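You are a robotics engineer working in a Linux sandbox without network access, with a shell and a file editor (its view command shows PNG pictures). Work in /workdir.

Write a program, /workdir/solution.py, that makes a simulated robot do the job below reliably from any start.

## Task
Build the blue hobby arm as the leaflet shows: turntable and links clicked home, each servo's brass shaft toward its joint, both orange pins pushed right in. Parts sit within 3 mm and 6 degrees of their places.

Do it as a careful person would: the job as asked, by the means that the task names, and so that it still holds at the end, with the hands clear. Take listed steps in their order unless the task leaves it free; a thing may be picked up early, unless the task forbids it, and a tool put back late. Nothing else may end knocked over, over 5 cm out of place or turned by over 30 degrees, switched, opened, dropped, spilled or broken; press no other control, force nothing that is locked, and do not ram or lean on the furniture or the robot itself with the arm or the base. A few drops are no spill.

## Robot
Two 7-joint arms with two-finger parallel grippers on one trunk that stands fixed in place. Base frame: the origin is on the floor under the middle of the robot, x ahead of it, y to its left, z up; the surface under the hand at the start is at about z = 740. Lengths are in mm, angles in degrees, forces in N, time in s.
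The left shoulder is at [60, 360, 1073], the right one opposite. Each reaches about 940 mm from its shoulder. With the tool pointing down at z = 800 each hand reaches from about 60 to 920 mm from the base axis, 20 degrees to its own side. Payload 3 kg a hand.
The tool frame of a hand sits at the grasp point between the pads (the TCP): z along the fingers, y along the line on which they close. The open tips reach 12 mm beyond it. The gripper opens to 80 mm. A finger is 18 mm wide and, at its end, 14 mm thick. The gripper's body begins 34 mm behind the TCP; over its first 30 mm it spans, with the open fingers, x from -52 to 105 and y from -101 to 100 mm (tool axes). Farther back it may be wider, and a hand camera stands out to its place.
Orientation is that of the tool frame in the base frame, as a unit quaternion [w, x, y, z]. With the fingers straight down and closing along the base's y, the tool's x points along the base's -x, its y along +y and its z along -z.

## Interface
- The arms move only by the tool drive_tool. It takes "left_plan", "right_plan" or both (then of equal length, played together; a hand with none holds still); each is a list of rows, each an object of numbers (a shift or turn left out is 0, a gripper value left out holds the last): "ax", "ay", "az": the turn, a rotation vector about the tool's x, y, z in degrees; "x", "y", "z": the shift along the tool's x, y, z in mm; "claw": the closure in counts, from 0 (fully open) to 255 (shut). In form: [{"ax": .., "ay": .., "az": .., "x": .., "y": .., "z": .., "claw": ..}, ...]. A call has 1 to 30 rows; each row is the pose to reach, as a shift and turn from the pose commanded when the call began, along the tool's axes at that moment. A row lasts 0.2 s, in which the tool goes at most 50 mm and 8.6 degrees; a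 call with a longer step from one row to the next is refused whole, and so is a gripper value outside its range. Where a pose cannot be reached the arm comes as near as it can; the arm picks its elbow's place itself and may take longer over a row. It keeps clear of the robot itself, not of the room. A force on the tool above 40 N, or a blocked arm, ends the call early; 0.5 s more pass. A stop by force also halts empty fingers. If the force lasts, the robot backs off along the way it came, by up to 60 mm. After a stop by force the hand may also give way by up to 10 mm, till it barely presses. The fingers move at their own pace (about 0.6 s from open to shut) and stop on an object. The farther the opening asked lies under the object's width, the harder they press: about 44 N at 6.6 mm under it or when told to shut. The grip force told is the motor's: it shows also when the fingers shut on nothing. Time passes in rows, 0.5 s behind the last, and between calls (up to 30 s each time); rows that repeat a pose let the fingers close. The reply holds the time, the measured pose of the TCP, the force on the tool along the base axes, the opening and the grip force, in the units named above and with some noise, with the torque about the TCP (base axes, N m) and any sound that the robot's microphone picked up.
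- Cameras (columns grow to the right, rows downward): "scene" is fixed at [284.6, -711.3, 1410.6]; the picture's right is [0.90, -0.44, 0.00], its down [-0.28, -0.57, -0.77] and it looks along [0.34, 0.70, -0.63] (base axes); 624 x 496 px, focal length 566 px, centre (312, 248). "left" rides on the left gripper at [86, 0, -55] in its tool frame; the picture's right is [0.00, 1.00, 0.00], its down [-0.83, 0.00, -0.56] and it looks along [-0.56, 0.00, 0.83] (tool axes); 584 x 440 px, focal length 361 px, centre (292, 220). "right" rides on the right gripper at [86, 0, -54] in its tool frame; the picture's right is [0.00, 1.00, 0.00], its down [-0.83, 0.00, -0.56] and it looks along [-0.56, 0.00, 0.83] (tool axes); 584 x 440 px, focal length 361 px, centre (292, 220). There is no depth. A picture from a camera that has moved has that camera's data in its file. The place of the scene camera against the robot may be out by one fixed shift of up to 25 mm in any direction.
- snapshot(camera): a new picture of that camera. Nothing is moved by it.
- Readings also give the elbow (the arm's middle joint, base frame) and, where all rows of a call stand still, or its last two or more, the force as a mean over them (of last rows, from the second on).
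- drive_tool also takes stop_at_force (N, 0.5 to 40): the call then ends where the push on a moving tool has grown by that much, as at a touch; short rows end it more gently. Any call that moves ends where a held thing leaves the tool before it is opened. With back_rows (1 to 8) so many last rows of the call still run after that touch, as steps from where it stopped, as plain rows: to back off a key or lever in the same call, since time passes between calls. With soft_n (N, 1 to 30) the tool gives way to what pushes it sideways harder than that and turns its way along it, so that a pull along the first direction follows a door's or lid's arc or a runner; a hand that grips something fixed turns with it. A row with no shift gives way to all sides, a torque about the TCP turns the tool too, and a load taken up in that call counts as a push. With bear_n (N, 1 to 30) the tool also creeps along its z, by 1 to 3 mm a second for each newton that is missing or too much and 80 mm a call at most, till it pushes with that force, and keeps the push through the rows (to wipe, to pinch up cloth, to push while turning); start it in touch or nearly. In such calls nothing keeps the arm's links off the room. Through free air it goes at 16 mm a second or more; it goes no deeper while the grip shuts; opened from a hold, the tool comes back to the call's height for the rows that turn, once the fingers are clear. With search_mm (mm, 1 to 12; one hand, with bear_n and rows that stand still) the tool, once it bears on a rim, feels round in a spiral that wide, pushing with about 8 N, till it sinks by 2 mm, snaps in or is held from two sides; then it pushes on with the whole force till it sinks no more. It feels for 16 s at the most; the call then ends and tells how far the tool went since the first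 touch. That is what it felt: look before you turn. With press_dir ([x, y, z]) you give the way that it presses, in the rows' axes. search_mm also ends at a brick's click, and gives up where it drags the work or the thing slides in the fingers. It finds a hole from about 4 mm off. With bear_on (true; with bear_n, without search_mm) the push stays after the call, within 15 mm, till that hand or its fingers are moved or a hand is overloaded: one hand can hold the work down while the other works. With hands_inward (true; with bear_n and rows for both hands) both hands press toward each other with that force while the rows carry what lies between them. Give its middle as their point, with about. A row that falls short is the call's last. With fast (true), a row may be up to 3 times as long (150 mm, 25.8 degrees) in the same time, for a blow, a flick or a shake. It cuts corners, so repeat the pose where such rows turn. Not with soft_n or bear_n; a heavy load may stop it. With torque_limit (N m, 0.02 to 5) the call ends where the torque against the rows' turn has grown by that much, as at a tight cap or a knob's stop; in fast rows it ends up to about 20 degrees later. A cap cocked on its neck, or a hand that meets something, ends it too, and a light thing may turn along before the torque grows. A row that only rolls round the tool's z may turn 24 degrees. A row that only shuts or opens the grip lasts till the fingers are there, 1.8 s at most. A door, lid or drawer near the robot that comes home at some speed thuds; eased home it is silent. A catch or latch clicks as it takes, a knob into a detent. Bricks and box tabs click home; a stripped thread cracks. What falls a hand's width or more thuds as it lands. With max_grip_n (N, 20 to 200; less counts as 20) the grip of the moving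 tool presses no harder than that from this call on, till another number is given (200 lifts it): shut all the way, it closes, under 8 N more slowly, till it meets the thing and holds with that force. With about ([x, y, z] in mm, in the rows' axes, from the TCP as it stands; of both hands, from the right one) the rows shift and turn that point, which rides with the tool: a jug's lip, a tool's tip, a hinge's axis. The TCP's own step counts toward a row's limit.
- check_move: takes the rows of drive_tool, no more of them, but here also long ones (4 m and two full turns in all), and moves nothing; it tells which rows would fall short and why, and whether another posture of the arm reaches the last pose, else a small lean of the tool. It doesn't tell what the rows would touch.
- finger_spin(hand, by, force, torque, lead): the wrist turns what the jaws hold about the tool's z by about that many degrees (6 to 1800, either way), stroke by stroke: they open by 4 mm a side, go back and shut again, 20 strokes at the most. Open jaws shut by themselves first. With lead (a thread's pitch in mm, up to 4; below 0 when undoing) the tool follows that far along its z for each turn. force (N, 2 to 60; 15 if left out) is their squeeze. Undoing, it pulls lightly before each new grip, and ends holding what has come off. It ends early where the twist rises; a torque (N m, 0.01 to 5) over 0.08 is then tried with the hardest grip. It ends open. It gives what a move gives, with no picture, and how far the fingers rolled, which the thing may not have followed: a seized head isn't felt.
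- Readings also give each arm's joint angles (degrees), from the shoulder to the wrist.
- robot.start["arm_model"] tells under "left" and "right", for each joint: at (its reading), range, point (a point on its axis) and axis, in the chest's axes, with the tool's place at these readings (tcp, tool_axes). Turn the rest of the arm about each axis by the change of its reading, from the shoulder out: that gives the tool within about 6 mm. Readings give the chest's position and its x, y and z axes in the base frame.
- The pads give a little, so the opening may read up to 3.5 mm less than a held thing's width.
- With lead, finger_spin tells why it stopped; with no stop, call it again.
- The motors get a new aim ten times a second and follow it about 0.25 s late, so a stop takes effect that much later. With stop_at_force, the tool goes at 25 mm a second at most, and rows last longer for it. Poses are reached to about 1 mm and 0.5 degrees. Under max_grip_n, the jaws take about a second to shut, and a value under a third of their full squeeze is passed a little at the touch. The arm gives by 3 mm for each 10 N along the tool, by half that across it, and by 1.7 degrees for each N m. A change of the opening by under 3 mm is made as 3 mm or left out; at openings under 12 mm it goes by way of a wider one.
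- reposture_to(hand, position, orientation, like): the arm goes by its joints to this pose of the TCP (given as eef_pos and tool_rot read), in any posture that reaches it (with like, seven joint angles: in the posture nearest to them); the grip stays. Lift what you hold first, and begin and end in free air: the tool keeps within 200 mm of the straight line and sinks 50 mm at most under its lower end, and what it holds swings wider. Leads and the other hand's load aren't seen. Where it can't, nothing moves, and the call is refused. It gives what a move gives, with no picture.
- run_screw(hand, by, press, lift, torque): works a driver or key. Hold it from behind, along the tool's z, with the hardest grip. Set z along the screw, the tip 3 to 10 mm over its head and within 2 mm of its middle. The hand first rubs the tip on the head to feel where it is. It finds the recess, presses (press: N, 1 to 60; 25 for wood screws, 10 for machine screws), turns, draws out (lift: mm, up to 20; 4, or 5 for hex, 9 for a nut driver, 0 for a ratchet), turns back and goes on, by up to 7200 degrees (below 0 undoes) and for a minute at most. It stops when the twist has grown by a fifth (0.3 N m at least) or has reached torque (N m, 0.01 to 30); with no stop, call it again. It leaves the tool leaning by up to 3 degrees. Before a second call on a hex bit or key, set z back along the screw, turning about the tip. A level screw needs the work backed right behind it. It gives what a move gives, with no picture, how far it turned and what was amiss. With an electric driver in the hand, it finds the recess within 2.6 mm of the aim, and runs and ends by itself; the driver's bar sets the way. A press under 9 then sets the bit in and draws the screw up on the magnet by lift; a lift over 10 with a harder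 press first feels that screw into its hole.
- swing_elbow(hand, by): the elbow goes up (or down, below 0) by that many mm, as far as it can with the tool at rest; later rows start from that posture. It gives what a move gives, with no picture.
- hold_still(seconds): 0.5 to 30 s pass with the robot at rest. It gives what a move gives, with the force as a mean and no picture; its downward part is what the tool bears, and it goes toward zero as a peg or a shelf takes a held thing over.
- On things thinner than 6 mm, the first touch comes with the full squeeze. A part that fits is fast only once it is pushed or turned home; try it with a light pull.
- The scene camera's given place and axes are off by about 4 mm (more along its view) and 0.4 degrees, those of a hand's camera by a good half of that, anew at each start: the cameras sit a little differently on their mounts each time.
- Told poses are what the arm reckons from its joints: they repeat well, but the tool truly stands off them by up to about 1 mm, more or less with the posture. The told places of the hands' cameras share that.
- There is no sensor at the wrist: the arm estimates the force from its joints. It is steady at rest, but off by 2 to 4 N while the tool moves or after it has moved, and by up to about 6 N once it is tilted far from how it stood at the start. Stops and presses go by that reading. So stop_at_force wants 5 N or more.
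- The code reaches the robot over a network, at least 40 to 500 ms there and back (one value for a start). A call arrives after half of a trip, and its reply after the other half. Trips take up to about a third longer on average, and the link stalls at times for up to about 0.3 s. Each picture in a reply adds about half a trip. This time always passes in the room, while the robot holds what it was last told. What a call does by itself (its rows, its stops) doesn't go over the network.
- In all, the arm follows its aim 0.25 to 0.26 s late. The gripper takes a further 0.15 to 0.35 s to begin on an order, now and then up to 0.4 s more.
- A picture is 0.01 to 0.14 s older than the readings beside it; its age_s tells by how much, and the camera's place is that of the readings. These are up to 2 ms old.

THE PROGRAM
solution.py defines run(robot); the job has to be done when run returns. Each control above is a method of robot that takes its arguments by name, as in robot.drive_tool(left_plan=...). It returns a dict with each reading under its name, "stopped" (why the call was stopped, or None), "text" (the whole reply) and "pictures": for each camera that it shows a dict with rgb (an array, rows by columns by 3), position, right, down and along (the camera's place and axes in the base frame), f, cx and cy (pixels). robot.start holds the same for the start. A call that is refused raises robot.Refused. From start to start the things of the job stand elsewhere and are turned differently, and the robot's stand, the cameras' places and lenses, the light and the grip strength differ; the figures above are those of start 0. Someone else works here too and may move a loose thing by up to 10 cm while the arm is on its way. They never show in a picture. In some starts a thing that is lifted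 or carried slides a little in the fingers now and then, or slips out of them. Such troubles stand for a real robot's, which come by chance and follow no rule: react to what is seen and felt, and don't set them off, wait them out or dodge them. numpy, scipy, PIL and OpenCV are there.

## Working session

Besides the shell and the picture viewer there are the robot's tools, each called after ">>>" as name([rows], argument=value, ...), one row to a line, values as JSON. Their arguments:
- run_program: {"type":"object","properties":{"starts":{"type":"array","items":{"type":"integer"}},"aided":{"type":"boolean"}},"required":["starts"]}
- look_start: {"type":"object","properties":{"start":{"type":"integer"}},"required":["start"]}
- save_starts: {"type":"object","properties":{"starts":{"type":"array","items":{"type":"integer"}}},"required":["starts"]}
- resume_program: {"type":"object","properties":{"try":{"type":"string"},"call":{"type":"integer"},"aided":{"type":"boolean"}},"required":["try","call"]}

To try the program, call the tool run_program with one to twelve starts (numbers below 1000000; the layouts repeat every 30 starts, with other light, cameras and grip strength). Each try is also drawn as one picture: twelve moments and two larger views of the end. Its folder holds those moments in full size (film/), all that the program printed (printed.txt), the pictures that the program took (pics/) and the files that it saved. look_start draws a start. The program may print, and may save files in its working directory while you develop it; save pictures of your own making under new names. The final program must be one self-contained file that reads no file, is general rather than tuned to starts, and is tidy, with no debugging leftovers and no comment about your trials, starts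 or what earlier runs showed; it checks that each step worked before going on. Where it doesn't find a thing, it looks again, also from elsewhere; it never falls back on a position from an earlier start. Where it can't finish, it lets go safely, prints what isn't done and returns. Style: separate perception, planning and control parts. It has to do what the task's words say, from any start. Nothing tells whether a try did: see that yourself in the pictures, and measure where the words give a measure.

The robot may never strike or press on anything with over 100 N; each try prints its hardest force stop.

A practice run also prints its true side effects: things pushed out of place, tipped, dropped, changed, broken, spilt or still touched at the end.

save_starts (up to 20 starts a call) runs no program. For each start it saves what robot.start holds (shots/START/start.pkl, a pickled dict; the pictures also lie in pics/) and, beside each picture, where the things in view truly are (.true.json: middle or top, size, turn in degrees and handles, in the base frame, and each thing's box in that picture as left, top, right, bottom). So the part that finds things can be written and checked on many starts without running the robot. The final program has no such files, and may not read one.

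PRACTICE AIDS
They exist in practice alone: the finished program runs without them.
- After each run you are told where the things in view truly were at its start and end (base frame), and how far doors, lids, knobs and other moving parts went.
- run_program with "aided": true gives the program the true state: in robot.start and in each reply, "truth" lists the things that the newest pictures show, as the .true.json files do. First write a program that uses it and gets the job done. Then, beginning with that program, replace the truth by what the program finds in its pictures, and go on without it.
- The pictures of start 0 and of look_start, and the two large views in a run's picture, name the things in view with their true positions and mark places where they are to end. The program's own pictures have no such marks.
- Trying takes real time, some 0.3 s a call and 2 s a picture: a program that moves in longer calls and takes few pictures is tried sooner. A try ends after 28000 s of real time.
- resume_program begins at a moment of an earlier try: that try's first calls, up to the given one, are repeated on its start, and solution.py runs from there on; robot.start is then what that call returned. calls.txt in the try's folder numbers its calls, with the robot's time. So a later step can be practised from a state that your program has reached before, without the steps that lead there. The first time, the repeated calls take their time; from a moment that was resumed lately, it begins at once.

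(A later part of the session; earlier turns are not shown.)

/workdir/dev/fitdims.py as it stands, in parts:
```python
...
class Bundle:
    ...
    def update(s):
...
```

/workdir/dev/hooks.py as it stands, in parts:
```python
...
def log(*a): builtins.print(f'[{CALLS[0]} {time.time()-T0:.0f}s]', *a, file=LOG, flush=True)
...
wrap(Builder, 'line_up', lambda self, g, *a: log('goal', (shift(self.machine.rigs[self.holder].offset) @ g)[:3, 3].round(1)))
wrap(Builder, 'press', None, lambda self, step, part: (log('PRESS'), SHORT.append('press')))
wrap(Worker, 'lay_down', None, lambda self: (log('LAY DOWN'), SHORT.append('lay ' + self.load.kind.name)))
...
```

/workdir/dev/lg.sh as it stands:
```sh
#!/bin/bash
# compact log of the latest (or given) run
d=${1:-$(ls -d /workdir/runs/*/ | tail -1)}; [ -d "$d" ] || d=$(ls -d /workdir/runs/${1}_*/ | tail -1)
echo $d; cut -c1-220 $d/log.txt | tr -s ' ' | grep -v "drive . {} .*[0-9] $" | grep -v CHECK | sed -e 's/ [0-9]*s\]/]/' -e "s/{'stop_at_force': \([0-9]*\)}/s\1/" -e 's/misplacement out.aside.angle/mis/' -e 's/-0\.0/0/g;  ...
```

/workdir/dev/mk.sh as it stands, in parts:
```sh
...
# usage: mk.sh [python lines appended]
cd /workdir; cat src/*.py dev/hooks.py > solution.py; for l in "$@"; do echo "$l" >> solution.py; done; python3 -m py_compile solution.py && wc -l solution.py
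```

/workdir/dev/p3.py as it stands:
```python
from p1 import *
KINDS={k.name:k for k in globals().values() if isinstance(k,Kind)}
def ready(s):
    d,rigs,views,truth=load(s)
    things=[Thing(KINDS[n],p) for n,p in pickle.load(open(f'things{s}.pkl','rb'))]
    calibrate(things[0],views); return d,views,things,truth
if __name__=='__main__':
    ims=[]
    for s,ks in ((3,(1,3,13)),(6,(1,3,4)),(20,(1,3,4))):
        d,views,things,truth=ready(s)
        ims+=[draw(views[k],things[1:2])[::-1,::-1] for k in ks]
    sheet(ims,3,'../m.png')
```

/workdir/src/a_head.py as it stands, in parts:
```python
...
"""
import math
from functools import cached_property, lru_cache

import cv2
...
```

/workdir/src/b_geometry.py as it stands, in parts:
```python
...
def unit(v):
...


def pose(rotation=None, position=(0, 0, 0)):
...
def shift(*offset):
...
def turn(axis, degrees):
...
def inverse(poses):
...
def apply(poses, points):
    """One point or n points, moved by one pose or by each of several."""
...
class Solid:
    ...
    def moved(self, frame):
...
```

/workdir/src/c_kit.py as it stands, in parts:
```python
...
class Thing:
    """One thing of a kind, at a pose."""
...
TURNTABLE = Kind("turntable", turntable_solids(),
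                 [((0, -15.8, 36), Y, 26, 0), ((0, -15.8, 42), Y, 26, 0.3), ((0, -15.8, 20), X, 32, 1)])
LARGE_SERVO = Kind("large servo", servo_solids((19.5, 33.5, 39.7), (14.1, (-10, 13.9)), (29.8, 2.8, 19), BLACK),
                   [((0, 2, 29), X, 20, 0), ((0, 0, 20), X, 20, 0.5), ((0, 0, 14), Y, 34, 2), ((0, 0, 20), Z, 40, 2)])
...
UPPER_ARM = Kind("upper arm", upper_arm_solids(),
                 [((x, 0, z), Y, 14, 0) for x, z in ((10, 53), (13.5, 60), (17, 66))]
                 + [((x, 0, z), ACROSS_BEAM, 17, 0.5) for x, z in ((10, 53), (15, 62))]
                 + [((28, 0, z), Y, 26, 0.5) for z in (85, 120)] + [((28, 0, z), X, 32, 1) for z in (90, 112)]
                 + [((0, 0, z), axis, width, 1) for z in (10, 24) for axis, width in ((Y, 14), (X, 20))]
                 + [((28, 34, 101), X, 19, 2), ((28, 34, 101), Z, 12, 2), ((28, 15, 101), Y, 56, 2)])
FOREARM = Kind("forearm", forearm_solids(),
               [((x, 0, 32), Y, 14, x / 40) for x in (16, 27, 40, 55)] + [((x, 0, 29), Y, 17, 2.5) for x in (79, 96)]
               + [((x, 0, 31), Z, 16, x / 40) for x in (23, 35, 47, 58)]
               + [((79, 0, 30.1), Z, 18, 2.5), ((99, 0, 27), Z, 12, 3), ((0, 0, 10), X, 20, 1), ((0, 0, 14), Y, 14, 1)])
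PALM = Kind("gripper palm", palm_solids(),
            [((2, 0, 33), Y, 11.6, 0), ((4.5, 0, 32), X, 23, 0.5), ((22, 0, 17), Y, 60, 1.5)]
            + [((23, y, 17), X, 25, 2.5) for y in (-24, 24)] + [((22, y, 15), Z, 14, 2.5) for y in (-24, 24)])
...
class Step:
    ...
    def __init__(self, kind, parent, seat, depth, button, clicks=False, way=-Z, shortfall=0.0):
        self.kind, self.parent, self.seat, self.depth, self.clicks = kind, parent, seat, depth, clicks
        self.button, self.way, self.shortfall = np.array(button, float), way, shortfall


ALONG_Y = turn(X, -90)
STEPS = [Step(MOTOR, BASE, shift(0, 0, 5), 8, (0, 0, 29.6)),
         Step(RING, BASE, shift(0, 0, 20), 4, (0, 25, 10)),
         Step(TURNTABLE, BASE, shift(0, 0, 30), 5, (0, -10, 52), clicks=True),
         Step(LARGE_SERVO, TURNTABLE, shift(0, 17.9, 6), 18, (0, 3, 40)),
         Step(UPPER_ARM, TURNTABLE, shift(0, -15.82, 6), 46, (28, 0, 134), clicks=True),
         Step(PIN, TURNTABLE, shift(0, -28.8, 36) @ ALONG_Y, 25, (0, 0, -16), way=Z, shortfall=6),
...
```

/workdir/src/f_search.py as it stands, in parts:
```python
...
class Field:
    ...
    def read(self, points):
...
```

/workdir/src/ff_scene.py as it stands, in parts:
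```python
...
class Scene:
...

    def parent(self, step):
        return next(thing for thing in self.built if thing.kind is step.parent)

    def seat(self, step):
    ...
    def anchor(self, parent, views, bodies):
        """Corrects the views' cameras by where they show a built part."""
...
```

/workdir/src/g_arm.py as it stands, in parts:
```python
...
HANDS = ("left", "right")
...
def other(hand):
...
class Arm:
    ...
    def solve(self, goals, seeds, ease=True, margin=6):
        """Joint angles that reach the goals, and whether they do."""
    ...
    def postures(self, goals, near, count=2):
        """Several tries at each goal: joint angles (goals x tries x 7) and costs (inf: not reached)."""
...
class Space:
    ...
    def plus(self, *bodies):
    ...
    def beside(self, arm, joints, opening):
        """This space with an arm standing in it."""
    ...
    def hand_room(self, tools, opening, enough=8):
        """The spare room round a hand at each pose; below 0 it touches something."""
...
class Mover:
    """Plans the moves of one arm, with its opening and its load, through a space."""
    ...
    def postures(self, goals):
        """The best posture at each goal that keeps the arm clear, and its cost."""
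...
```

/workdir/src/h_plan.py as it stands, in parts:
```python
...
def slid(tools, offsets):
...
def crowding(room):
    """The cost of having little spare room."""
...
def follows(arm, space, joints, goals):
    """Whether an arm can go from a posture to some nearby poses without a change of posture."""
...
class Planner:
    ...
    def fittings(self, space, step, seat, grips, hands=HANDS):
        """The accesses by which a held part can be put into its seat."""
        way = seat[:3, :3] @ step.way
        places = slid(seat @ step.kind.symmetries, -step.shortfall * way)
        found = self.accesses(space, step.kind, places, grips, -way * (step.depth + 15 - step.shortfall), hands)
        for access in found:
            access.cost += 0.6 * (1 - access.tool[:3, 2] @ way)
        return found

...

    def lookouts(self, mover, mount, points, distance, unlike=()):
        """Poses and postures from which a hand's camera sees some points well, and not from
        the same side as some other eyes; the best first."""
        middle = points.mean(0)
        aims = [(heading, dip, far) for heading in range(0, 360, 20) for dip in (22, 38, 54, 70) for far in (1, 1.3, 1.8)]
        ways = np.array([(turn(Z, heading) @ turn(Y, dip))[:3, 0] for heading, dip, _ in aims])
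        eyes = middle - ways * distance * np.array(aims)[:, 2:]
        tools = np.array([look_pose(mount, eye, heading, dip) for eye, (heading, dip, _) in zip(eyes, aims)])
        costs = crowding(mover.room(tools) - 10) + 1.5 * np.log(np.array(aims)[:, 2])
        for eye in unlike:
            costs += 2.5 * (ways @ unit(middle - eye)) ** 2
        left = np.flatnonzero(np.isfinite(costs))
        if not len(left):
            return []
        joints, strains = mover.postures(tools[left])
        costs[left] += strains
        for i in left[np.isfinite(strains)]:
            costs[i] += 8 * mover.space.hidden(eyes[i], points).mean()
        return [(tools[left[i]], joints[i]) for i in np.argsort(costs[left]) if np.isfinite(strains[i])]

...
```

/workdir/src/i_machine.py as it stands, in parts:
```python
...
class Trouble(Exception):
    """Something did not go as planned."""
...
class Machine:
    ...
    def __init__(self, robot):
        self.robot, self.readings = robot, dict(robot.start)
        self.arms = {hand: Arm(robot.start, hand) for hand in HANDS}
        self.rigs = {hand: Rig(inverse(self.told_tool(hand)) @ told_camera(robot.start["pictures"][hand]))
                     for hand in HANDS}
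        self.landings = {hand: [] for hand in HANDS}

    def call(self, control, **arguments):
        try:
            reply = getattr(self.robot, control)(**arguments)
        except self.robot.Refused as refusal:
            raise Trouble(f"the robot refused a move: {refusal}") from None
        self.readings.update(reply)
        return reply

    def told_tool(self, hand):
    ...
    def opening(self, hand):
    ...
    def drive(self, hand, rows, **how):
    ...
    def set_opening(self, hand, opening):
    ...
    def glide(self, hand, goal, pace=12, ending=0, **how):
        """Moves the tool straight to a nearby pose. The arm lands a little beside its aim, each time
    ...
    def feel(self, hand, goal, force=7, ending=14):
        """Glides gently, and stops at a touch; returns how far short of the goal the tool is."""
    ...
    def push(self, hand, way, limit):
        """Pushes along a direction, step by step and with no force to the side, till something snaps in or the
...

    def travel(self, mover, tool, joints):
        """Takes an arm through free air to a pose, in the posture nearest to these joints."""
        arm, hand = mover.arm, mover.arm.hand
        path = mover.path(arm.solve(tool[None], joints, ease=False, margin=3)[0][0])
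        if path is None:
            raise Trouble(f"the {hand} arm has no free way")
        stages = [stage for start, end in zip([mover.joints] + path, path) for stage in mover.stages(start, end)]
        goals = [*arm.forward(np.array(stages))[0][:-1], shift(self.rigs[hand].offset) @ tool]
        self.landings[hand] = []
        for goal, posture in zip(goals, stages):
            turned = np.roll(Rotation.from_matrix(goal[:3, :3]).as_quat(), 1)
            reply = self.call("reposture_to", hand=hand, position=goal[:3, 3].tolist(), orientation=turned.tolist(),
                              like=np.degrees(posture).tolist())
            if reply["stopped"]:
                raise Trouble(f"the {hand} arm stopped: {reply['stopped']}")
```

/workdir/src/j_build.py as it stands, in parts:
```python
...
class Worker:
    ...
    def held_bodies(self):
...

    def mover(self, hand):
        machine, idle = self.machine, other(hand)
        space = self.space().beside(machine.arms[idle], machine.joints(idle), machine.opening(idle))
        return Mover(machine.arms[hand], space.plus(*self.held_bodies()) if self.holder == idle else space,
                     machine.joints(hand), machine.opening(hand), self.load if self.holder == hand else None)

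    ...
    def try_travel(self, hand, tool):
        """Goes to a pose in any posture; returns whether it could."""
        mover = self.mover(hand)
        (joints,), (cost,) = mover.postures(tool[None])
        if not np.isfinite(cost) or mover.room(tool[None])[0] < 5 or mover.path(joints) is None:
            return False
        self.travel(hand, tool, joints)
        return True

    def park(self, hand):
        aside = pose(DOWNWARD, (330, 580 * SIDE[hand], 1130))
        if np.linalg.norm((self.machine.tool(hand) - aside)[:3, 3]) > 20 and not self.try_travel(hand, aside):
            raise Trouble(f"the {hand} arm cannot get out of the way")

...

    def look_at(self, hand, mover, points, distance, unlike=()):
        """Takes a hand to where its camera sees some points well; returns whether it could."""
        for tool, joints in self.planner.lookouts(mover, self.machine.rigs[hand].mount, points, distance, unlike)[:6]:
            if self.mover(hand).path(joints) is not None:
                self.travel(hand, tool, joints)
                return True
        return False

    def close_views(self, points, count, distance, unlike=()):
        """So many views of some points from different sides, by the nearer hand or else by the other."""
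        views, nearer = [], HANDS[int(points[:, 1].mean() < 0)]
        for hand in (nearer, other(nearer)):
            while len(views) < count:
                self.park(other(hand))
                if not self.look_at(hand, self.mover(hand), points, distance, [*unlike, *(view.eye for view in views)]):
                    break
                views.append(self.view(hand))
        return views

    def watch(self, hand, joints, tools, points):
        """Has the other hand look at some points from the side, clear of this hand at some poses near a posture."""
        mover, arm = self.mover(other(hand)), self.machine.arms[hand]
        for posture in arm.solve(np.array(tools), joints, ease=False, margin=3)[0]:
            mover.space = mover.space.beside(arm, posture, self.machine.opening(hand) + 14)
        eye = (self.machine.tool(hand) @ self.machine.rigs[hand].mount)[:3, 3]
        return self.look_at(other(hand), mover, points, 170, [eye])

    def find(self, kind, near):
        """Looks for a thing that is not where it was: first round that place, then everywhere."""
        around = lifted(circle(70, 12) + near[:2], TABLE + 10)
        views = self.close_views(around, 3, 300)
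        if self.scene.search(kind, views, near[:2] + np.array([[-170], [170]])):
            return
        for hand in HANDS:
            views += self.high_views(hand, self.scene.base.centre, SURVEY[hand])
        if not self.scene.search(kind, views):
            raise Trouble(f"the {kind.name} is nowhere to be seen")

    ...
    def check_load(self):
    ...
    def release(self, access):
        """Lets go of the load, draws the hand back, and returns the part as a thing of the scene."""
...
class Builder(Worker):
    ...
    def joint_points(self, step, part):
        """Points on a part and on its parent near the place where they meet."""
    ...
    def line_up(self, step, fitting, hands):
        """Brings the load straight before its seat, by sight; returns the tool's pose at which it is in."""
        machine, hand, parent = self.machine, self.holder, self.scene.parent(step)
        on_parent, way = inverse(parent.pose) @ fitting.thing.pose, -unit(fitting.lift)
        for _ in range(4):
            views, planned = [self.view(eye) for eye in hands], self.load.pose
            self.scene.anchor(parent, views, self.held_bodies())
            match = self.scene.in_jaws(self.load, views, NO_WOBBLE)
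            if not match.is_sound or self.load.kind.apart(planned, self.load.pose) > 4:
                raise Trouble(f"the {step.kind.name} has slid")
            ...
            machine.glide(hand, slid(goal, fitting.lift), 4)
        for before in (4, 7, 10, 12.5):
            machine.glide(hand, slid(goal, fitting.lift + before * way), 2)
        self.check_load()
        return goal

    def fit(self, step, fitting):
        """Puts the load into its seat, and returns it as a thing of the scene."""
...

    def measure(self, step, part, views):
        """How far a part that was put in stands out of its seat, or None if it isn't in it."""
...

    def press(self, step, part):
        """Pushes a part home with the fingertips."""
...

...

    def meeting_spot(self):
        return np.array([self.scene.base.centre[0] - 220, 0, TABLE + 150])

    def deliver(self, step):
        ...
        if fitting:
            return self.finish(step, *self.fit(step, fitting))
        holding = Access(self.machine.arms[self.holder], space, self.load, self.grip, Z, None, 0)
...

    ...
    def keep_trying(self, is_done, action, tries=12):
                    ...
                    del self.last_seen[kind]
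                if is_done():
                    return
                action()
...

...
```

View /workdir/runs/031_start25/film.png

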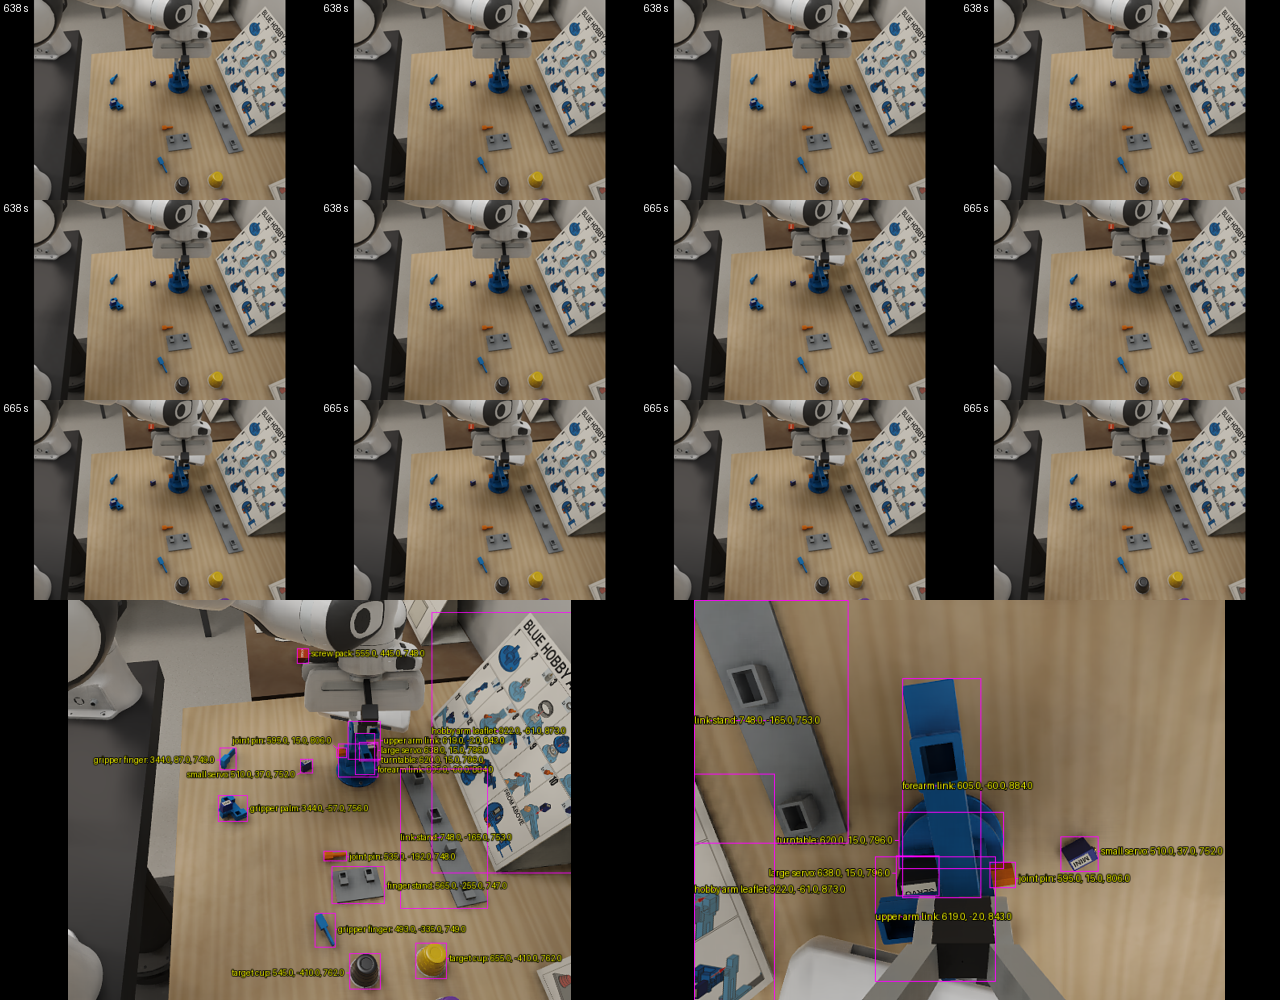

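```bash
cd /workdir; python3 - <<'EOF'
import re
def sub(path, old, new):
    s=open(path).read(); assert s.count(old)==1, (path, old, s.count(old)); open(path,'w').write(s.replace(old,new))
def between(path, a, b, new):
    s=open(path).read(); i=s.index(a); j=s.index(b,i); open(path,'w').write(s[:i]+new+s[j:])
sub('src/a_head.py','import math\n','import math\nfrom contextlib import contextmanager\n')
between('src/h_plan.py','    def press(self','    def lookouts','''    def touches(self, mover, thing, button, way, depth):
        """Costs, poses and postures with which shut jaws touch a point of a thing (which is not in the mover's space)
        and can push it on by a depth; the best first."""
        frame = pose(Rotation.align_vectors([way], [Z])[0].as_matrix(), apply(thing.pose, button))
        tilts = np.tile(np.arange(-75, 76, 15), 12)
        tools = np.array([frame @ turn(Z, 30 * (i // 11)) @ turn(Y, tilt) @ shift(8.8 * np.sign(tilt), 0, -11.7)
                          for i, tilt in enumerate(tilts)])
        space, with_thing = mover.space, mover.space.plus(thing.body)
        room = np.min([space.hand_room(slid(tools, (depth + 1) * way), 0)]
                      + [with_thing.hand_room(slid(tools, -back * way), 0) for back in (8, 18, 30)], 0)
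        tools, costs = tools[room > 0], (crowding(room) + np.abs(tilts) / 60)[room > 0]
        if not len(tools):
            return []
        joints, strains = Mover(mover.arm, space, mover.arm.home, 0).postures(tools)
        costs += strains
        return [(costs[i], tools[i], joints[i]) for i in np.argsort(costs)[:8] if np.isfinite(costs[i])
                and follows(mover.arm, space, joints[i], slid(tools[i], np.array([[-30], [depth + 5]]) * way))]

''')
sub('src/i_machine.py','''        self.landings = {hand: [] for hand in HANDS}
''','''        self.landings, self.popped = {hand: [] for hand in HANDS}, False
''')
sub('src/i_machine.py','''        self.readings.update(reply)
''','''        self.readings.update(reply)
        self.popped |= "pop" in reply["text"]
''')
between('src/i_machine.py','    def travel(self','        stages =','''    def lean(self, hand, force):
        """Bears straight down, and keeps doing so till the hand is moved."""
        self.drive(hand, [{}] * 10, bear_n=force, bear_on=True, press_dir=(-Z @ self.tool(hand)[:3, :3]).tolist())
        self.landings[hand] = []

    def travel(self, mover, tool, joints):
        """Takes an arm through free air to a pose, in the posture nearest to these joints. Returns whether there
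        was a way."""
        arm, hand = mover.arm, mover.arm.hand
        path = mover.path(arm.solve(tool[None], joints, ease=False, margin=3)[0][0])
        if path is None:
            return False
''')
open('src/i_machine.py','a').write('        return True\n')
between('src/j_build.py','    def mover(self','    def park(self','''    def mover(self, hand, *without):
        machine, idle = self.machine, other(hand)
        space = self.space(*without).beside(machine.arms[idle], machine.joints(idle), machine.opening(idle))
        return Mover(machine.arms[hand], space.plus(*self.held_bodies()) if self.holder == idle else space,
                     machine.joints(hand), machine.opening(hand), self.load if self.holder == hand else None)

    def helper(self, hand, tools, *without):
        """A mover for the other hand that keeps clear of this hand at some poses near its own."""
        mover, arm = self.mover(other(hand), *without), self.machine.arms[hand]
        for posture in arm.solve(np.array(tools), self.machine.joints(hand), ease=False, margin=3)[0]:
            mover.space = mover.space.beside(arm, posture, min(self.machine.opening(hand) + 14, 80))
        return mover

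    def travel(self, hand, tool, joints):
        if not self.machine.travel(self.mover(hand), tool, joints):
            raise Trouble(f"the {hand} arm has no free way")

    def try_travel(self, hand, tool):
        """Goes to a pose in any posture; returns whether it could."""
        mover = self.mover(hand)
        (joints,), (cost,) = mover.postures(tool[None])
        return np.isfinite(cost) and mover.room(tool[None])[0] > 5 and self.machine.travel(mover, tool, joints)

''')
between('src/j_build.py','    def look_at(self','    def close_views','''    def look_at(self, mover, points, distance, unlike=()):
        """Takes a hand to where its camera sees some points well; returns whether it could."""
        hand = mover.arm.hand
        lookouts = self.planner.lookouts(mover, self.machine.rigs[hand].mount, points, distance, unlike)
        return any(self.machine.travel(self.mover(hand), tool, joints) for tool, joints in lookouts[:6])

''')
sub('src/j_build.py','self.look_at(hand, self.mover(hand), points','self.look_at(self.mover(hand), points')
between('src/j_build.py','    def watch(self','    def find(self','')
between('src/j_build.py','    def fit(self','    def measure(self','''    def poke(self, hand, touches, way):
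        """Brings shut jaws to just before the first of some touches that they can get to. Returns the tool's pose
        at the touch, or None."""
        machine = self.machine
        for _, tool, joints in touches:
            machine.set_opening(hand, 0)
            if machine.travel(self.mover(hand), slid(tool, -30 * way), joints):
                return tool
        return None

    @contextmanager
    def steadied(self, step, hand, tools):
        """While a hand works high on the arm, at some poses, the other holds the turntable down if it can."""
        machine, helper, touch = self.machine, other(hand), None
        if step.levers:
            turntable = self.scene.part(TURNTABLE)
            touches = self.planner.touches(self.helper(hand, tools, turntable), turntable, FAR_EDGE, -Z, 0)
            touch = self.poke(helper, touches, -Z)
        if touch is not None:
            machine.glide(helper, slid(touch, 3 * Z), 5)
            machine.lean(helper, 22)
        try:
            yield
        finally:
            if touch is not None:
                machine.glide(helper, slid(touch, 38 * Z), 5)

    def fit(self, step, fitting):
        """Puts the load into its seat, and returns it as a thing of the scene."""
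        machine, hand, way = self.machine, self.holder, -unit(fitting.lift)
        self.park(other(hand))
        self.travel(hand, slid(fitting.tool, fitting.lift), fitting.joints)
        self.check_load()
        tools = [fitting.tool, slid(fitting.tool, fitting.retreat)]
        points = self.joint_points(step, Thing(step.kind, slid(fitting.thing.pose, fitting.lift)))
        eye = (machine.tool(hand) @ machine.rigs[hand].mount)[:3, 3]
        watched = self.look_at(self.helper(hand, tools), points, 170, [eye])
        goal = self.line_up(step, fitting, [hand, other(hand)][:1 + watched])
        with self.steadied(step, hand, tools):
            for before in (4, 7, 10, 12.5):
                machine.glide(hand, slid(goal, fitting.lift + before * way), 2)
            self.check_load()
            machine.feel(hand, slid(goal, -(1.5 if step.clicks else 0.5) * way), 6, 30)
            if (goal - machine.tool(hand))[:3, 3] @ way > 4:
                machine.glide(hand, slid(goal, fitting.lift), 5)
                raise Trouble(f"the {step.kind.name} does not go in")
            return self.release(fitting)

''')
sub('src/j_build.py','''        for before in (4, 7, 10, 12.5):
            machine.glide(hand, slid(goal, fitting.lift + before * way), 2)
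        self.check_load()
        return goal
''','''        return goal
''')
sub('src/j_build.py','''        on_parent, way = inverse(parent.pose) @ fitting.thing.pose, -unit(fitting.lift)
''','''        on_parent = inverse(parent.pose) @ fitting.thing.pose
''')
between('src/j_build.py','    def press(self','    def meeting_spot','''    def press(self, step, part, firmly):
        """Pushes a part home with the fingertips: firmly, or just as far as its seat. Returns whether it snapped."""
        machine, seat = self.machine, self.scene.seat(step)
        way = seat[:3, :3] @ step.way
        out = (seat - part.pose)[:3, 3] @ way
        touches = {hand: self.planner.touches(Mover(arm, self.space(part), arm.home, 0), part, step.button, way, out)
                   for hand, arm in machine.arms.items()}
        hand = min(HANDS, key=lambda hand: step.cost(hand) + (touches[hand][0][0] if touches[hand] else np.inf))
        self.park(other(hand))
        touch = self.poke(hand, touches[hand], way)
        if touch is None:
            return False
        view = self.view(hand)
        self.scene.anchor(self.scene.parent(step), [view], [])
        touch = machine.tool(hand) @ inverse(view.tool) @ touch
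        with self.steadied(step, hand, [touch]):
            for before in (14, 8, 3):
                machine.glide(hand, slid(touch, -before * way), 4)
            if not firmly:
                machine.feel(hand, slid(touch, (out - 0.5) * way), 6)
            snapped = firmly and machine.push(hand, way, 31)
            machine.glide(hand, slid(touch, -30 * way), 6)
        return snapped

    def click_again(self):
        """After a catch was heard to let go, presses on the parts, from the lowest up, till one snaps in."""
        self.machine.popped = False
        for step, part in zip(STEPS, self.scene.built[1:]):
            if (step.clicks or step.kind is LARGE_SERVO) and self.press(step, part, True):
                return

    def finish(self, step, part):
        """Checks a part that was put in, and presses it home."""
        for presses in range(4):
            views = self.close_views(self.joint_points(step, part), 2, 170)
            out = self.measure(step, part, views)
            if out is None:
                break
            if out < 1.0 and (presses or not step.clicks):
                self.scene.built.append(part)
                return
            self.press(step, part, step.clicks)
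        raise Trouble(f"the {step.kind.name} is not home")

''')
sub('src/j_build.py','self.finish(step, *self.fit(step, fitting))','self.finish(step, self.fit(step, fitting))')
sub('src/j_build.py','''                if is_done():
''','''                if self.machine.popped and not self.load:
                    self.click_again()
                if is_done():
''')
sub('src/ff_scene.py','''    def parent(self, step):
        return next(thing for thing in self.built if thing.kind is step.parent)
''','''    def part(self, kind):
        return next(thing for thing in self.built if thing.kind is kind)

    def parent(self, step):
        return self.part(step.parent)
''')
sub('src/c_kit.py','''        self.button, self.way, self.shortfall = np.array(button, float), way, shortfall
''','''        self.button, self.way, self.shortfall = np.array(button, float), way, shortfall
        self.levers = parent in (UPPER_ARM, FOREARM, PALM)

    def cost(self, hand):
        """Work high on the arm levers at the turntable's catch; the left hand is best placed to hold it down."""
        return 2.0 * (self.levers and hand == "left")
''')
sub('src/c_kit.py','ALONG_Y = turn(X, -90)\n','ALONG_Y = turn(X, -90)\nFAR_EDGE = np.array([-29, 0, 5.8])\n')
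sub('src/h_plan.py','access.cost += 0.6 * (1 - access.tool[:3, 2] @ way)','access.cost += 0.6 * (1 - access.tool[:3, 2] @ way) + step.cost(access.arm.hand)')
sub('dev/hooks.py',"lambda self, step, part: (log('PRESS'), SHORT.append('press')))","lambda self, step, part, f: log('PRESS', step.kind.name))\nwrap(Builder, 'click_again', None, lambda self: (log('CLICK AGAIN'), SHORT.append('RECLICK')))\nwrap(Builder, 'poke', lambda self, t, hand, *a: log('poke', hand, None if t is None else (tilt(t), t[:3, 3].round(1))))")
EOF
dev/mk.sh "RESUME='/workdir/runs/025_start25/cp280.pkl'"; ls runs/025_start25/*.pkl
```

```text
2537 solution.py
runs/025_start25/cp233.pkl
runs/025_start25/cp268.pkl
runs/025_start25/cp280.pkl
runs/025_start25/cp296.pkl
runs/025_start25/cp308.pkl
runs/025_start25/cp342.pkl
runs/025_start25/cp360.pkl
runs/025_start25/cp419.pkl
runs/025_start25/cp428.pkl
```

>>> resume_program(try="025_start25", call=280)

```text
start 25: the program ran to its end; ended at 1153 s after 261 calls; force stops 0; side effects: none; picture: runs/032_start25/film.png
truly, at the start (base frame, mm): base motor middle [447.0, -136.0, 755.0], turned 140.0 degrees; ring bearing middle [483.0, 111.0, 745.0], turned 131.0 degrees; large servo middle [716.0, 46.0, 760.0], turned -57.0 degrees; small servo middle [510.0, 37.0, 752.0], turned -64.0 degrees; gripper palm middle [614.0, -132.0, 756.0], turned 140.0 degrees; gripper finger middle [493.0, -335.0, 749.0], turned -70.0 degrees; gripper finger middle [487.0, -22.0, 749.0], turned 63.0 degrees; joint pin middle [535.0, -113.0, 748.0], turned -103.0 degrees; joint pin middle [535.0, -192.0, 748.0], turned -93.0 degrees; turntable middle [646.0, 182.0, 766.0], turned -61.0 degrees; upper arm link middle [757.0, -50.0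, 812.0], turned -87.0 degrees; forearm link middle [749.0, -182.0, 764.0], turned -87.0 degrees; finger stand middle [565.0, -255.0, 747.0], turned -90.0 degrees; target cup middle [545.0, -410.0, 762.0], turned 90.0 degrees; target cup middle [655.0, -410.0, 762.0], turned 90.0 degrees; screw pack middle [555.0, 445.0, 748.0], turned -98.0 degrees
truly, at the end (base frame, mm): large servo middle [638.0, 15.0, 796.0], turned -90.0 degrees; small servo middle [633.0, -13.0, 887.0], turned -89.0 degrees; gripper palm middle [605.0, -106.0, 908.0], turned -90.0 degrees; gripper finger middle [627.0, -132.0, 914.0], turned -89.0 degrees; gripper finger middle [583.0, -132.0, 914.0], turned -90.0 degrees; joint pin middle [595.0, 15.0, 806.0], turned -94.0 degrees; joint pin middle [595.0, -13.0, 894.0], turned -88.0 degrees; turntable middle [620.0, 15.0, 796.0], turned -90.0 degrees; upper arm link middle [619.0, -2.0, 843.0], turned -90.0 degrees; forearm link middle [605.0, -60.0, 884.0], turned -90.0 degrees; white spares box inner wall middle [461.0, 660.0, 741.0], turned to -0.0 degrees (shut 90.0, open 0.0); white spares box wall top middle [490.0, 660.0, 741.0], turned to -0.0 degrees (shut 90.0, open 0.0); white spares box right front ear middle [519.0, 553.0, 741.0], turned to -0.0 degrees (shut 90.0, open 0.0); target cup middle [545.0, -490.0, 762.0], turned 90.0 degrees; white spares box front wall middle [519.0, 660.0, 741.0], turned to -0.0 degrees (shut 90.0, open 0.0)
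truly, parts that move: white spares box inner wall turns from 90 (shut) to 0 (open) degrees: -0 at the start, -0 to -0 on the way, -0 at the end; white spares box wall top turns from 90 (shut) to 0 (open) degrees: -0 at the start, -0 to -0 on the way, -0 at the end; white spares box right front ear turns from 90 (shut) to 0 (open) degrees: -0 at the start, -0 to -0 on the way, -0 at the end; white spares box front wall turns from 90 (shut) to 0 (open) degrees: -0 at the start, -0 to -0 on the way, -0 at the end; white spares box right side turns from 90 (shut) to 0 (open) degrees: -0 at the start, -0 to -0 on the way, -0 at the end; white spares box right back ear turns from 90 (shut) to 0 (open) degrees: 0 at the start, 0 to 0 on the way, 0 at the end; white spares box right lid wing turns from 90 (shut) to 0 (open) degrees: 0 at the start, 0 to 0 on the way, 0 at the end
541 calls 383s;
```

```bash
cd /workdir; dev/lg.sh | cut -c1-170 | grep -v "^\[[0-9]*\] anchor"
```

```text
/workdir/runs/032_start25/
[280] FIT forearm right grip [40. -0. 35.] w14 tilt 0 open 28 cost 0.1+0.1 at [603.9 -52.4 898.8]
[286] in_jaws sup 0.82 [0.82] like 1.00 n 216 wob [0] [0.2 0.3 1.1 -0.2 0.9 0]
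[286] mis [60.1 0.59 1.11]
[286] goal [603.4 -52.9 900.3]
[289] poke left (60 array([622.  49.4 789.7]))
[291] drive l {'bear_n': 22} [622.9 50.1 789.8] F [-6.6 2.2 21.5] w 0 
[296] drive r s6 [603.3 -52.9 901.6] F [-0.7 1.5 -1.5] w 13.3 
[298] drive r s12 [603.3 -52.8 956.8] F [1.0 1.1 -0.2] w 28.1 
[305] mis [1.26 0.26 0.28]
[305] PRESS forearm
[307] poke right (15 array([602.9 -45.  918. ]))
[311] poke left (60 array([622.  49.4 789.7]))
[313] drive l {'bear_n': 22} [623.5 50.7 790.1] F [-5.9 3.2 21.4] w 0 
[325] drive r {} [602.2 -45.2 916.0] F [-0.3 0 17.2] w 0 heard: snap
[334] mis [0.03 0.08 0.16]
[337] review joint pin sup 0.86 [0.86] like 0.99 n 128 wob [0.1] [-0.1 0 0.1 0.4 0.3 -0.1]
[337] GRASP joint pin right grip [ -7. 0. -10.] w16 tilt 0 open 30 cost 0.4+0.8 at [ 520. -190.5 754.8]
[340] review joint pin sup 0.85 [0.86 0.84] like 0.97 n 261 wob [0 0.1] [0 0 0.1 0 -0.1 0]
[342] drive r s7 [519.9 -191.1 755.3] F [1.8 1.3 -0.1] w 30 
[344] drive r s15 [520.4 -190.7 814.7] F [1.1 -0.5 -0.1] w 14.8 
[344] FIT joint pin right grip [ -7. -0. -10.] w16 tilt 0 open 30 cost 0.7+0.2 at [574.9 -12.8 901.1]
[349] in_jaws sup 0.85 [0.91 0.72] like 0.67 n 114 wob [0 0] [0 0.3 0.7 -0.2 0.7 0.2]
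[349] mis [33.73 1.19 1.07]
[349] goal [574.4 -13.4 901.1]
[352] poke left (60 array([622.  49.4 789.7]))
[354] drive l {'bear_n': 22} [622.4 49.2 789.8] F [-7.0 3.6 21.3] w 0 
[359] drive r s6 [573.7 -13.4 901.2] F [-0.6 0.2 -0.6] w 14.8 
[361] drive r s12 [574.2 -13.7 955.6] F [-0.5 0.3 0.9] w 30 
[368] mis [7.12 0.87 4.02]
[368] PRESS joint pin
[372] poke right (90 array([556.  -13.1 892.2]))
[376] poke left (60 array([622.  49.4 789.7]))
[378] drive l {'bear_n': 22} [622.3 49.7 789.8] F [-5.8 4.2 21.3] w 0 
[382] drive r s6 [561.7 -14.2 890.9] F [-1.4 2.2 1.8] w 0 
[392] mis [0.35 0.49 2.93]
[398] review small servo sup 0.82 [0.82] like 0.62 n 143 wob [0.1] [0.2 -0.1 0.1 -0.8 0.1 -0.1]
[398] GRASP small servo right grip [ 0. 1. 23.] w12 tilt 10 open 26 cost 0.2+0.2 at [510.4 37.2 764. ]
[406] review small servo sup 0.78 [0.8 0.75] like 0.67 n 321 wob [0.1 0.2] [0.1 0 -0.3 -0.3 -0.1 -0.2]
[408] drive r s7 [509.8 36.6 764.0] F [-0.4 -0.6 0.9] w 25.8 
[410] drive r s15 [509.9 36.6 823.5] F [0.6 0.7 -0.3] w 11.0 
[410] FIT small servo right grip [-0. 1. 23.] w12 tilt 10 open 26 cost 0.5+0.7 at [632.5 -12.5 898.8]
[417] in_jaws sup 0.66 [0.65 0.67] like 0.58 n 189 wob [0 0] [0.7 0.2 -0.3 -0.2 -0.5 0.2]
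[417] mis [35.52 0.63 0.82]
[417] goal [632.7 -12.9 898.5]
[417] poke left None
[422] drive r s6 [632.4 -13.0 902.3] F [-1.2 -0.2 1.2] w 11.0 stopped in row 16 (right hand): TOUCH; the commanded pose now lies on the row's line as far along as the too
[424] drive r s12 [623.5 -12.6 957.0] F [1.9 0.6 1.3] w 26.2 
[430] mis [0.05 0.7 1.79]
[433] review gripper palm sup 0.70 [0.7] like 0.72 n 527 wob [0.3] [0.2 0.2 -0.6 -1.4 1.5 0]
[433] GRASP gripper palm right grip [ 3. 0. 35.] w11.6 tilt 45 open 26 cost 0.1+0.4 at [338.1 -59.7 775. ]
[436] review gripper palm sup 0.67 [0.7 0.63] like 0.74 n 979 wob [0.1 0.2] [0 0.2 -0.1 -0.1 0.5 -0.1]
[438] drive r s7 [338.3 -59.1 775.5] F [-0.6 0.6 0.8] w 26.2 
[440] drive r s15 [338.3 -59.1 835.9] F [-0.1 -0.4 -0.5] w 11.0 
[440] FIT gripper palm right grip [ 3. -0. 35.] w11.6 tilt 30 open 26 cost 0.5+0.4 at [604.6 -95.1 924.6]
[446] in_jaws sup 0.66 [0.79 0.62] like 0.70 n 420 wob [0 0] [0.1 0.4 0 0.5 -0.2 -0.1]
[446] mis [28.83 0.27 0.65]
[446] goal [604.1 -95.8 925.1]
[449] poke left (60 array([622.  49.4 789.7]))
[451] drive l {'bear_n': 22} [623.0 49.2 789.9] F [-4.7 2.6 22.2] w 0 
[456] drive r s6 [604.2 -95.7 925.4] F [-0.8 -0.3 0] w 11.0 
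[458] drive r s12 [604.6 -95.5 980.7] F [0.5 1.5 1.3] w 26.2 
[465] mis [0.23 0.39 0.8 ]
[468] review gripper finger sup 0.92 [0.92] like 1.00 n 201 wob [0.2] [0.5 0.1 0.4 0.6 -0.3 -0.2]
[468] GRASP gripper finger right grip [10. 0. 24.] w13 tilt 12 open 27 cost 0.2+0.1 at [ 490.2 -327. 762. ]
[471] review gripper finger sup 0.86 [0.91 0.81] like 1.00 n 368 wob [0.3 0.4] [-0.1 0.1 0.3 -0.2 0.4 0.1]
[473] drive r s7 [490.1 -327.0 763.1] F [-0.8 0.2 0.6] w 26.2 
[475] drive r s15 [489.9 -326.9 822.6] F [0.3 0.4 -0.6] w 12.2 
[475] FIT gripper finger right grip [10. -0. 24.] w13 tilt 1 open 27 cost 1.2+0.9 at [ 627.3 -120.2 924.9]
[481] in_jaws sup 0.77 [0.85 0.56] like 0.97 n 168 wob [0 0] [-0.3 0.2 0.6 0.4 1.3 0.2]
[481] mis [24.89 0.25 1.63]
[481] goal [ 626.8 -120.8 925.4]
[484] poke left (60 array([622.  49.4 789.7]))
[486] drive l {'bear_n': 22} [623.0 50.4 789.9] F [-6.2 2.1 21.2] w 0 
[491] drive r s6 [627.4 -120.8 926.0] F [-0.4 1.3 3.6] w 12.2 
[493] drive r s12 [629.4 -122.5 979.2] F [-0.1 0.7 2.5] w 27.4 
[500] mis [-0.15 0.26 0.86]
[504] review gripper finger sup 0.91 [0.91] like 1.00 n 123 wob [0.2] [-0.3 0 0.4 -0.5 0.4 0.2]
[504] GRASP gripper finger right grip [10. 0. 24.] w13 tilt 12 open 27 cost 0.4+0.1 at [339.4 80.3 762.1]
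[510] review gripper finger sup 0.91 [0.92 0.91] like 1.00 n 304 wob [0.2 0.2] [-0.1 0.1 -0.1 -0.1 0.1 -0.1]
[512] drive r s7 [339.2 79.8 762.0] F [0.1 0.3 1.5] w 27.4 
[514] drive r s15 [338.6 79.9 822.1] F [0.1 0.7 -0.5] w 12.2 
[514] FIT gripper finger right grip [10. -0. 24.] w13 tilt 0 open 27 cost 0.5+0.9 at [ 583. -121. 924.9]
[520] in_jaws sup 0.74 [0.85 0.63] like 0.99 n 178 wob [0 0] [-0.1 0.2 0.3 0 -0.5 -0.2]
[520] mis [24.8 0.46 0.77]
[520] goal [ 582.3 -121.7 925.1]
[523] poke left (60 array([622.  49.4 789.7]))
[525] drive l {'bear_n': 22} [622.0 49.3 790.1] F [-5.9 3.0 22.2] w 0 
[530] drive r s6 [582.8 -121.4 925.8] F [0.4 0.4 2.4] w 12.2 
[532] drive r s12 [582.0 -122.3 981.1] F [0.6 0.9 0] w 27.4 
[539] mis [0.18 0.31 1.32]
```

View /workdir/runs/032_start25/film.png

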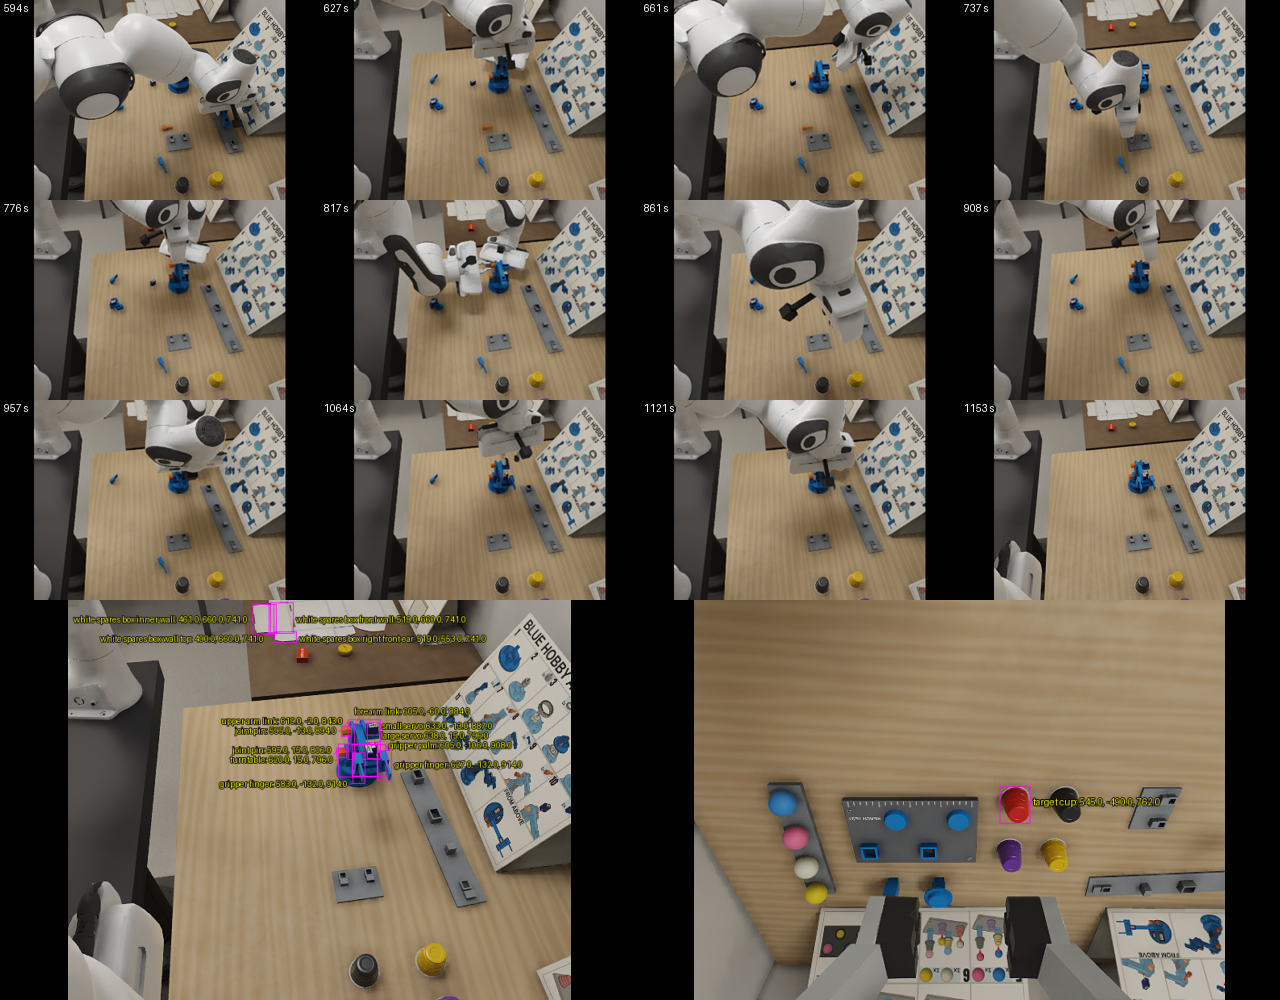

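```bash
cd /workdir/dev; cat common.py q1.py top.py; ls; ls /tmp/*.pkl 2>/dev/null | head -30; ls ../shots | wc -l
```

```text
import sys, glob, pickle, os, time
sys.path.insert(0, '/workdir/dev')
from sheet import sheet, label
import numpy as np
np.set_printoptions(precision=2, suppress=True, linewidth=200)
def load_src(g, upto='z'):
    for f in sorted(glob.glob('/workdir/src/*.py')):
        if os.path.basename(f)[0] <= upto:
            exec(compile(open(f).read(), f, 'exec'), g)
from p3 import *
def world(s):
    if os.path.exists(f'world{s}.pkl'):
        T,cl,st,mounts=pickle.load(open(f'world{s}.pkl','rb')); c=Clutter.__new__(Clutter); c.__dict__=cl
        return [Thing(KINDS[n],p) for n,p in T],c,st,mounts
    d,rigs,views,truth=load(s,'010' if s==2 else '011')
    things=[Thing(KINDS[n],p) for n,p in pickle.load(open(f'things{s}.pkl','rb'))]
    for t in things:
        if t.kind in (SMALL_SERVO,LARGE_SERVO) and t.pose[2,2]<0: t.pose=t.pose@t.kind.half_turns[1]
    calibrate(things[0],views); c=things[0].centre[:2]
    if sum(t.kind is LEAFLET for t in things)<2: things.append(Thing(LEAFLET,pose(turn(Z,-90)[:3,:3],(*(c+(200,-675)),740))))
    cl=Clutter(views,[t.body for t in things],c-(420,720),c+(320,300))
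    st={k:v for k,v in d['start'].items() if k!='pictures'}
    pickle.dump(([(t.kind.name,t.pose) for t in things],cl.__dict__,st,d['mounts']),open(f'world{s}.pkl','wb'))
    return things,cl,st,d['mounts']
def tilt(T): return round(math.degrees(math.acos(np.clip(-T[2,2],-1,1))))
if __name__=='__main__':
  for s in map(int,sys.argv[1:]):
    things,cl,st,_=world(s); pl=Planner({h:Arm(st,h) for h in HANDS}); built={BASE:things[0]}; done=[]; line=f'{s}:'
    first={t:t.pose for t in things}
    for step in STEPS:
        t0=time.time(); thing=[t for t in things if t.kind is step.kind and t not in done][0]
        seat=built[step.parent].pose@step.seat
        sp=Space([t.body for t in things if t is not thing],cl)
        picks=pl.picks(sp,thing); D=pl.direct(sp,step,seat,picks)
        if not D: b=best_of(picks); b0=b or best_of(pl.picks(Space([(t.kind.shape,first[t]) for t in things if t is not thing],cl),thing))
        line+=f' {step.kind.name[:2]}{step.kind.name[-2:]} '+(f'{D.cost+D.extra:.1f}{D.chosen[0].arm.hand[0]}{tilt(D.chosen[0].tool)}/{tilt(D.chosen[1].tool)}' if D else 'INDIRECT' if b else 'EARLY' if b0 else 'NONE')+(f' {time.time()-t0:.0f}s' if time.time()-t0>5 else '')
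        thing.pose=seat; built[step.kind]=thing; done.append(thing)
    print(line,flush=True)
from q1 import *
COL={BLUE:(60,140,220),NAVY:(30,30,140),BLACK:(20,20,20),ORANGE:(250,130,0),GREY:(140,140,140),WHITE:(245,245,245),BRASS:(200,170,50),METAL:(190,190,200),OTHER:(120,0,120)}
def top(things,cl=None,extra=(),sc=0.9,name=''):
    c=things[0].centre; W,H=int(800*sc),int(600*sc); im=np.full((H,W,3),(205,175,135),np.uint8)
    px=lambda P:np.rint(np.stack([(290-(P[...,1]-c[1])),(310-(P[...,0]-c[0]))],-1)*sc).astype(np.int32)
    if cl is not None:
        r,k=np.nonzero(cl.heights); P=np.column_stack([cl.low[0]+k*3,cl.low[1]+r*3])
        for u,v in px(P): cv2.circle(im,(int(u),int(v)),1,(160,60,60),-1)
    sol=[(apply(w,s.corners),s.colour) for sh,w in [t.body for t in things]+list(extra) for s in sh.solids]
    for P,col in sorted(sol,key=lambda a:a[0][:,2].max() if a[0][:,2].max()<1000 or a[1]==OTHER else 0):
        h=cv2.convexHull(px(P))
        if col!=OTHER: cv2.fillConvexPoly(im,h,COL[col])
        cv2.polylines(im,[h],True,tuple(int(x*.7) for x in COL[col]),1)
    return label(im,f'{name} {c[:2].round()}')
if __name__=='__main__':
    sheet([top(*world(s)[:2],name=s) for s in map(int,sys.argv[1:])],3,'../m.png')
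collect.py
common.py
eyes.pkl
f_base.py
f_fore.py
f_palm.py
f_small.py
f_turn.py
f_upper.py
fitdims.py
hooks.py
lg.sh
lib0.py
lib1.py
mk.sh
o1.txt
o2.txt
off.py
ortho.py
p1.py
p2.py
p3.py
p4.py
p5.py
prof.out
q1.py
q2.py
q3.py
sheet.py
ssheet.py
t1.py
t2.py
t3.py
t4.py
t5.py
t6.py
t7.py
t8.py
t9.py
things0.pkl
things12.pkl
things15.pkl
things19.pkl
things2.pkl
things20.pkl
things25.pkl
things29.pkl
things3.pkl
things6.pkl
things9.pkl
top.py
world0.pkl
world12.pkl
world15.pkl
world19.pkl
world2.pkl
world20.pkl
world25.pkl
world29.pkl
world3.pkl
world6.pkl
world9.pkl
30
```

```bash
cd /workdir/dev; export OMP_NUM_THREADS=1 OPENBLAS_NUM_THREADS=1; (python3 q1.py 0 2 3 6 9 > /tmp/a.txt &  python3 q1.py 12 15 19 20 29 > /tmp/b.txt; wait); cat /tmp/a.txt /tmp/b.txt; python3 top.py 0 2 6 12 15 20
```

```text
0: baor 1.6l1/0 ring 1.4l0/0 tule 0.6l0/0 lavo 0.7l0/0 uprm INDIRECT join EARLY form INDIRECT join 3.0r15/15 smvo INDIRECT grlm 2.3r25/40 grer 1.9r12/0 grer 2.1r12/0
2: baor 1.6l0/0 ring 1.4l0/0 tule 3.2l10/10 lavo 0.8l0/0 uprm INDIRECT join 3.1r30/52 form NONE join 2.0r0/0 smvo 1.2r1/0 grlm 1.5r5/10 grer 1.9r12/0 grer 1.7r12/0
3: baor 1.5l0/0 ring 1.3l0/0 tule 0.6l10/10 lavo 0.7l10/10 uprm INDIRECT join EARLY form INDIRECT join 2.1r0/0 smvo 1.1r1/0 grlm 1.9r15/30 grer 1.9r12/0 grer 2.2r12/0
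6: baor 1.6r1/0 ring 1.3l0/0 tule 0.7l0/0 lavo 0.5l0/0 uprm NONE join 3.3r30/52 form 1.7r10/10 join 2.1r0/0 smvo 2.5r21/20 grlm 3.8l15/0 grer EARLY grer 2.5r2/20
9: baor 1.6r0/0 ring 1.3l0/0 tule 0.6l0/0 lavo 0.6l1/0 uprm 3.3r14/90 join 3.5r15/47 form INDIRECT join 2.3r0/0 smvo 1.4r0/0 grlm 1.2r5/10 grer 4.8r52/40 grer 6.1r22/10
12: baor 1.6l1/0 ring 1.4l0/0 tule 0.6l0/0 lavo 0.7l0/0 uprm INDIRECT join 3.2r15/47 form INDIRECT join 2.0r0/0 smvo 1.2r1/0 grlm INDIRECT grer 1.8r12/0 grer 8.1r16/10
15: baor 1.6l1/0 ring 1.3l0/0 tule 0.7l20/20 lavo 0.5l0/0 uprm INDIRECT join 3.4r15/47 form INDIRECT join 2.6r15/15 smvo EARLY grlm 1.3r5/10 grer 9.3l10/90 grer 3.6r32/20
19: baor 1.6r1/0 ring 1.5r0/0 tule 0.6l10/10 lavo 0.6l1/0 uprm INDIRECT join 3.2r15/47 form INDIRECT join 4.5r30/30 smvo INDIRECT grlm 1.2r4/10 grer EARLY grer 1.9r12/0
20: baor 1.6r0/0 ring 1.4l0/0 tule 0.6l0/0 lavo 0.7l0/0 uprm NONE join 3.3l15/47 form INDIRECT join 2.0r0/0 smvo EARLY grlm 1.6r20/10 grer 2.4r12/0 grer EARLY
29: baor 1.6l1/0 ring 1.4l0/0 tule 1.0l20/20 lavo 0.7r10/10 uprm 3.3r44/60 join 3.5r15/47 form INDIRECT join 2.6r0/0 smvo 1.7r10/10 grlm 1.4r5/10 grer 2.6r32/20 grer 2.8r8/20
```

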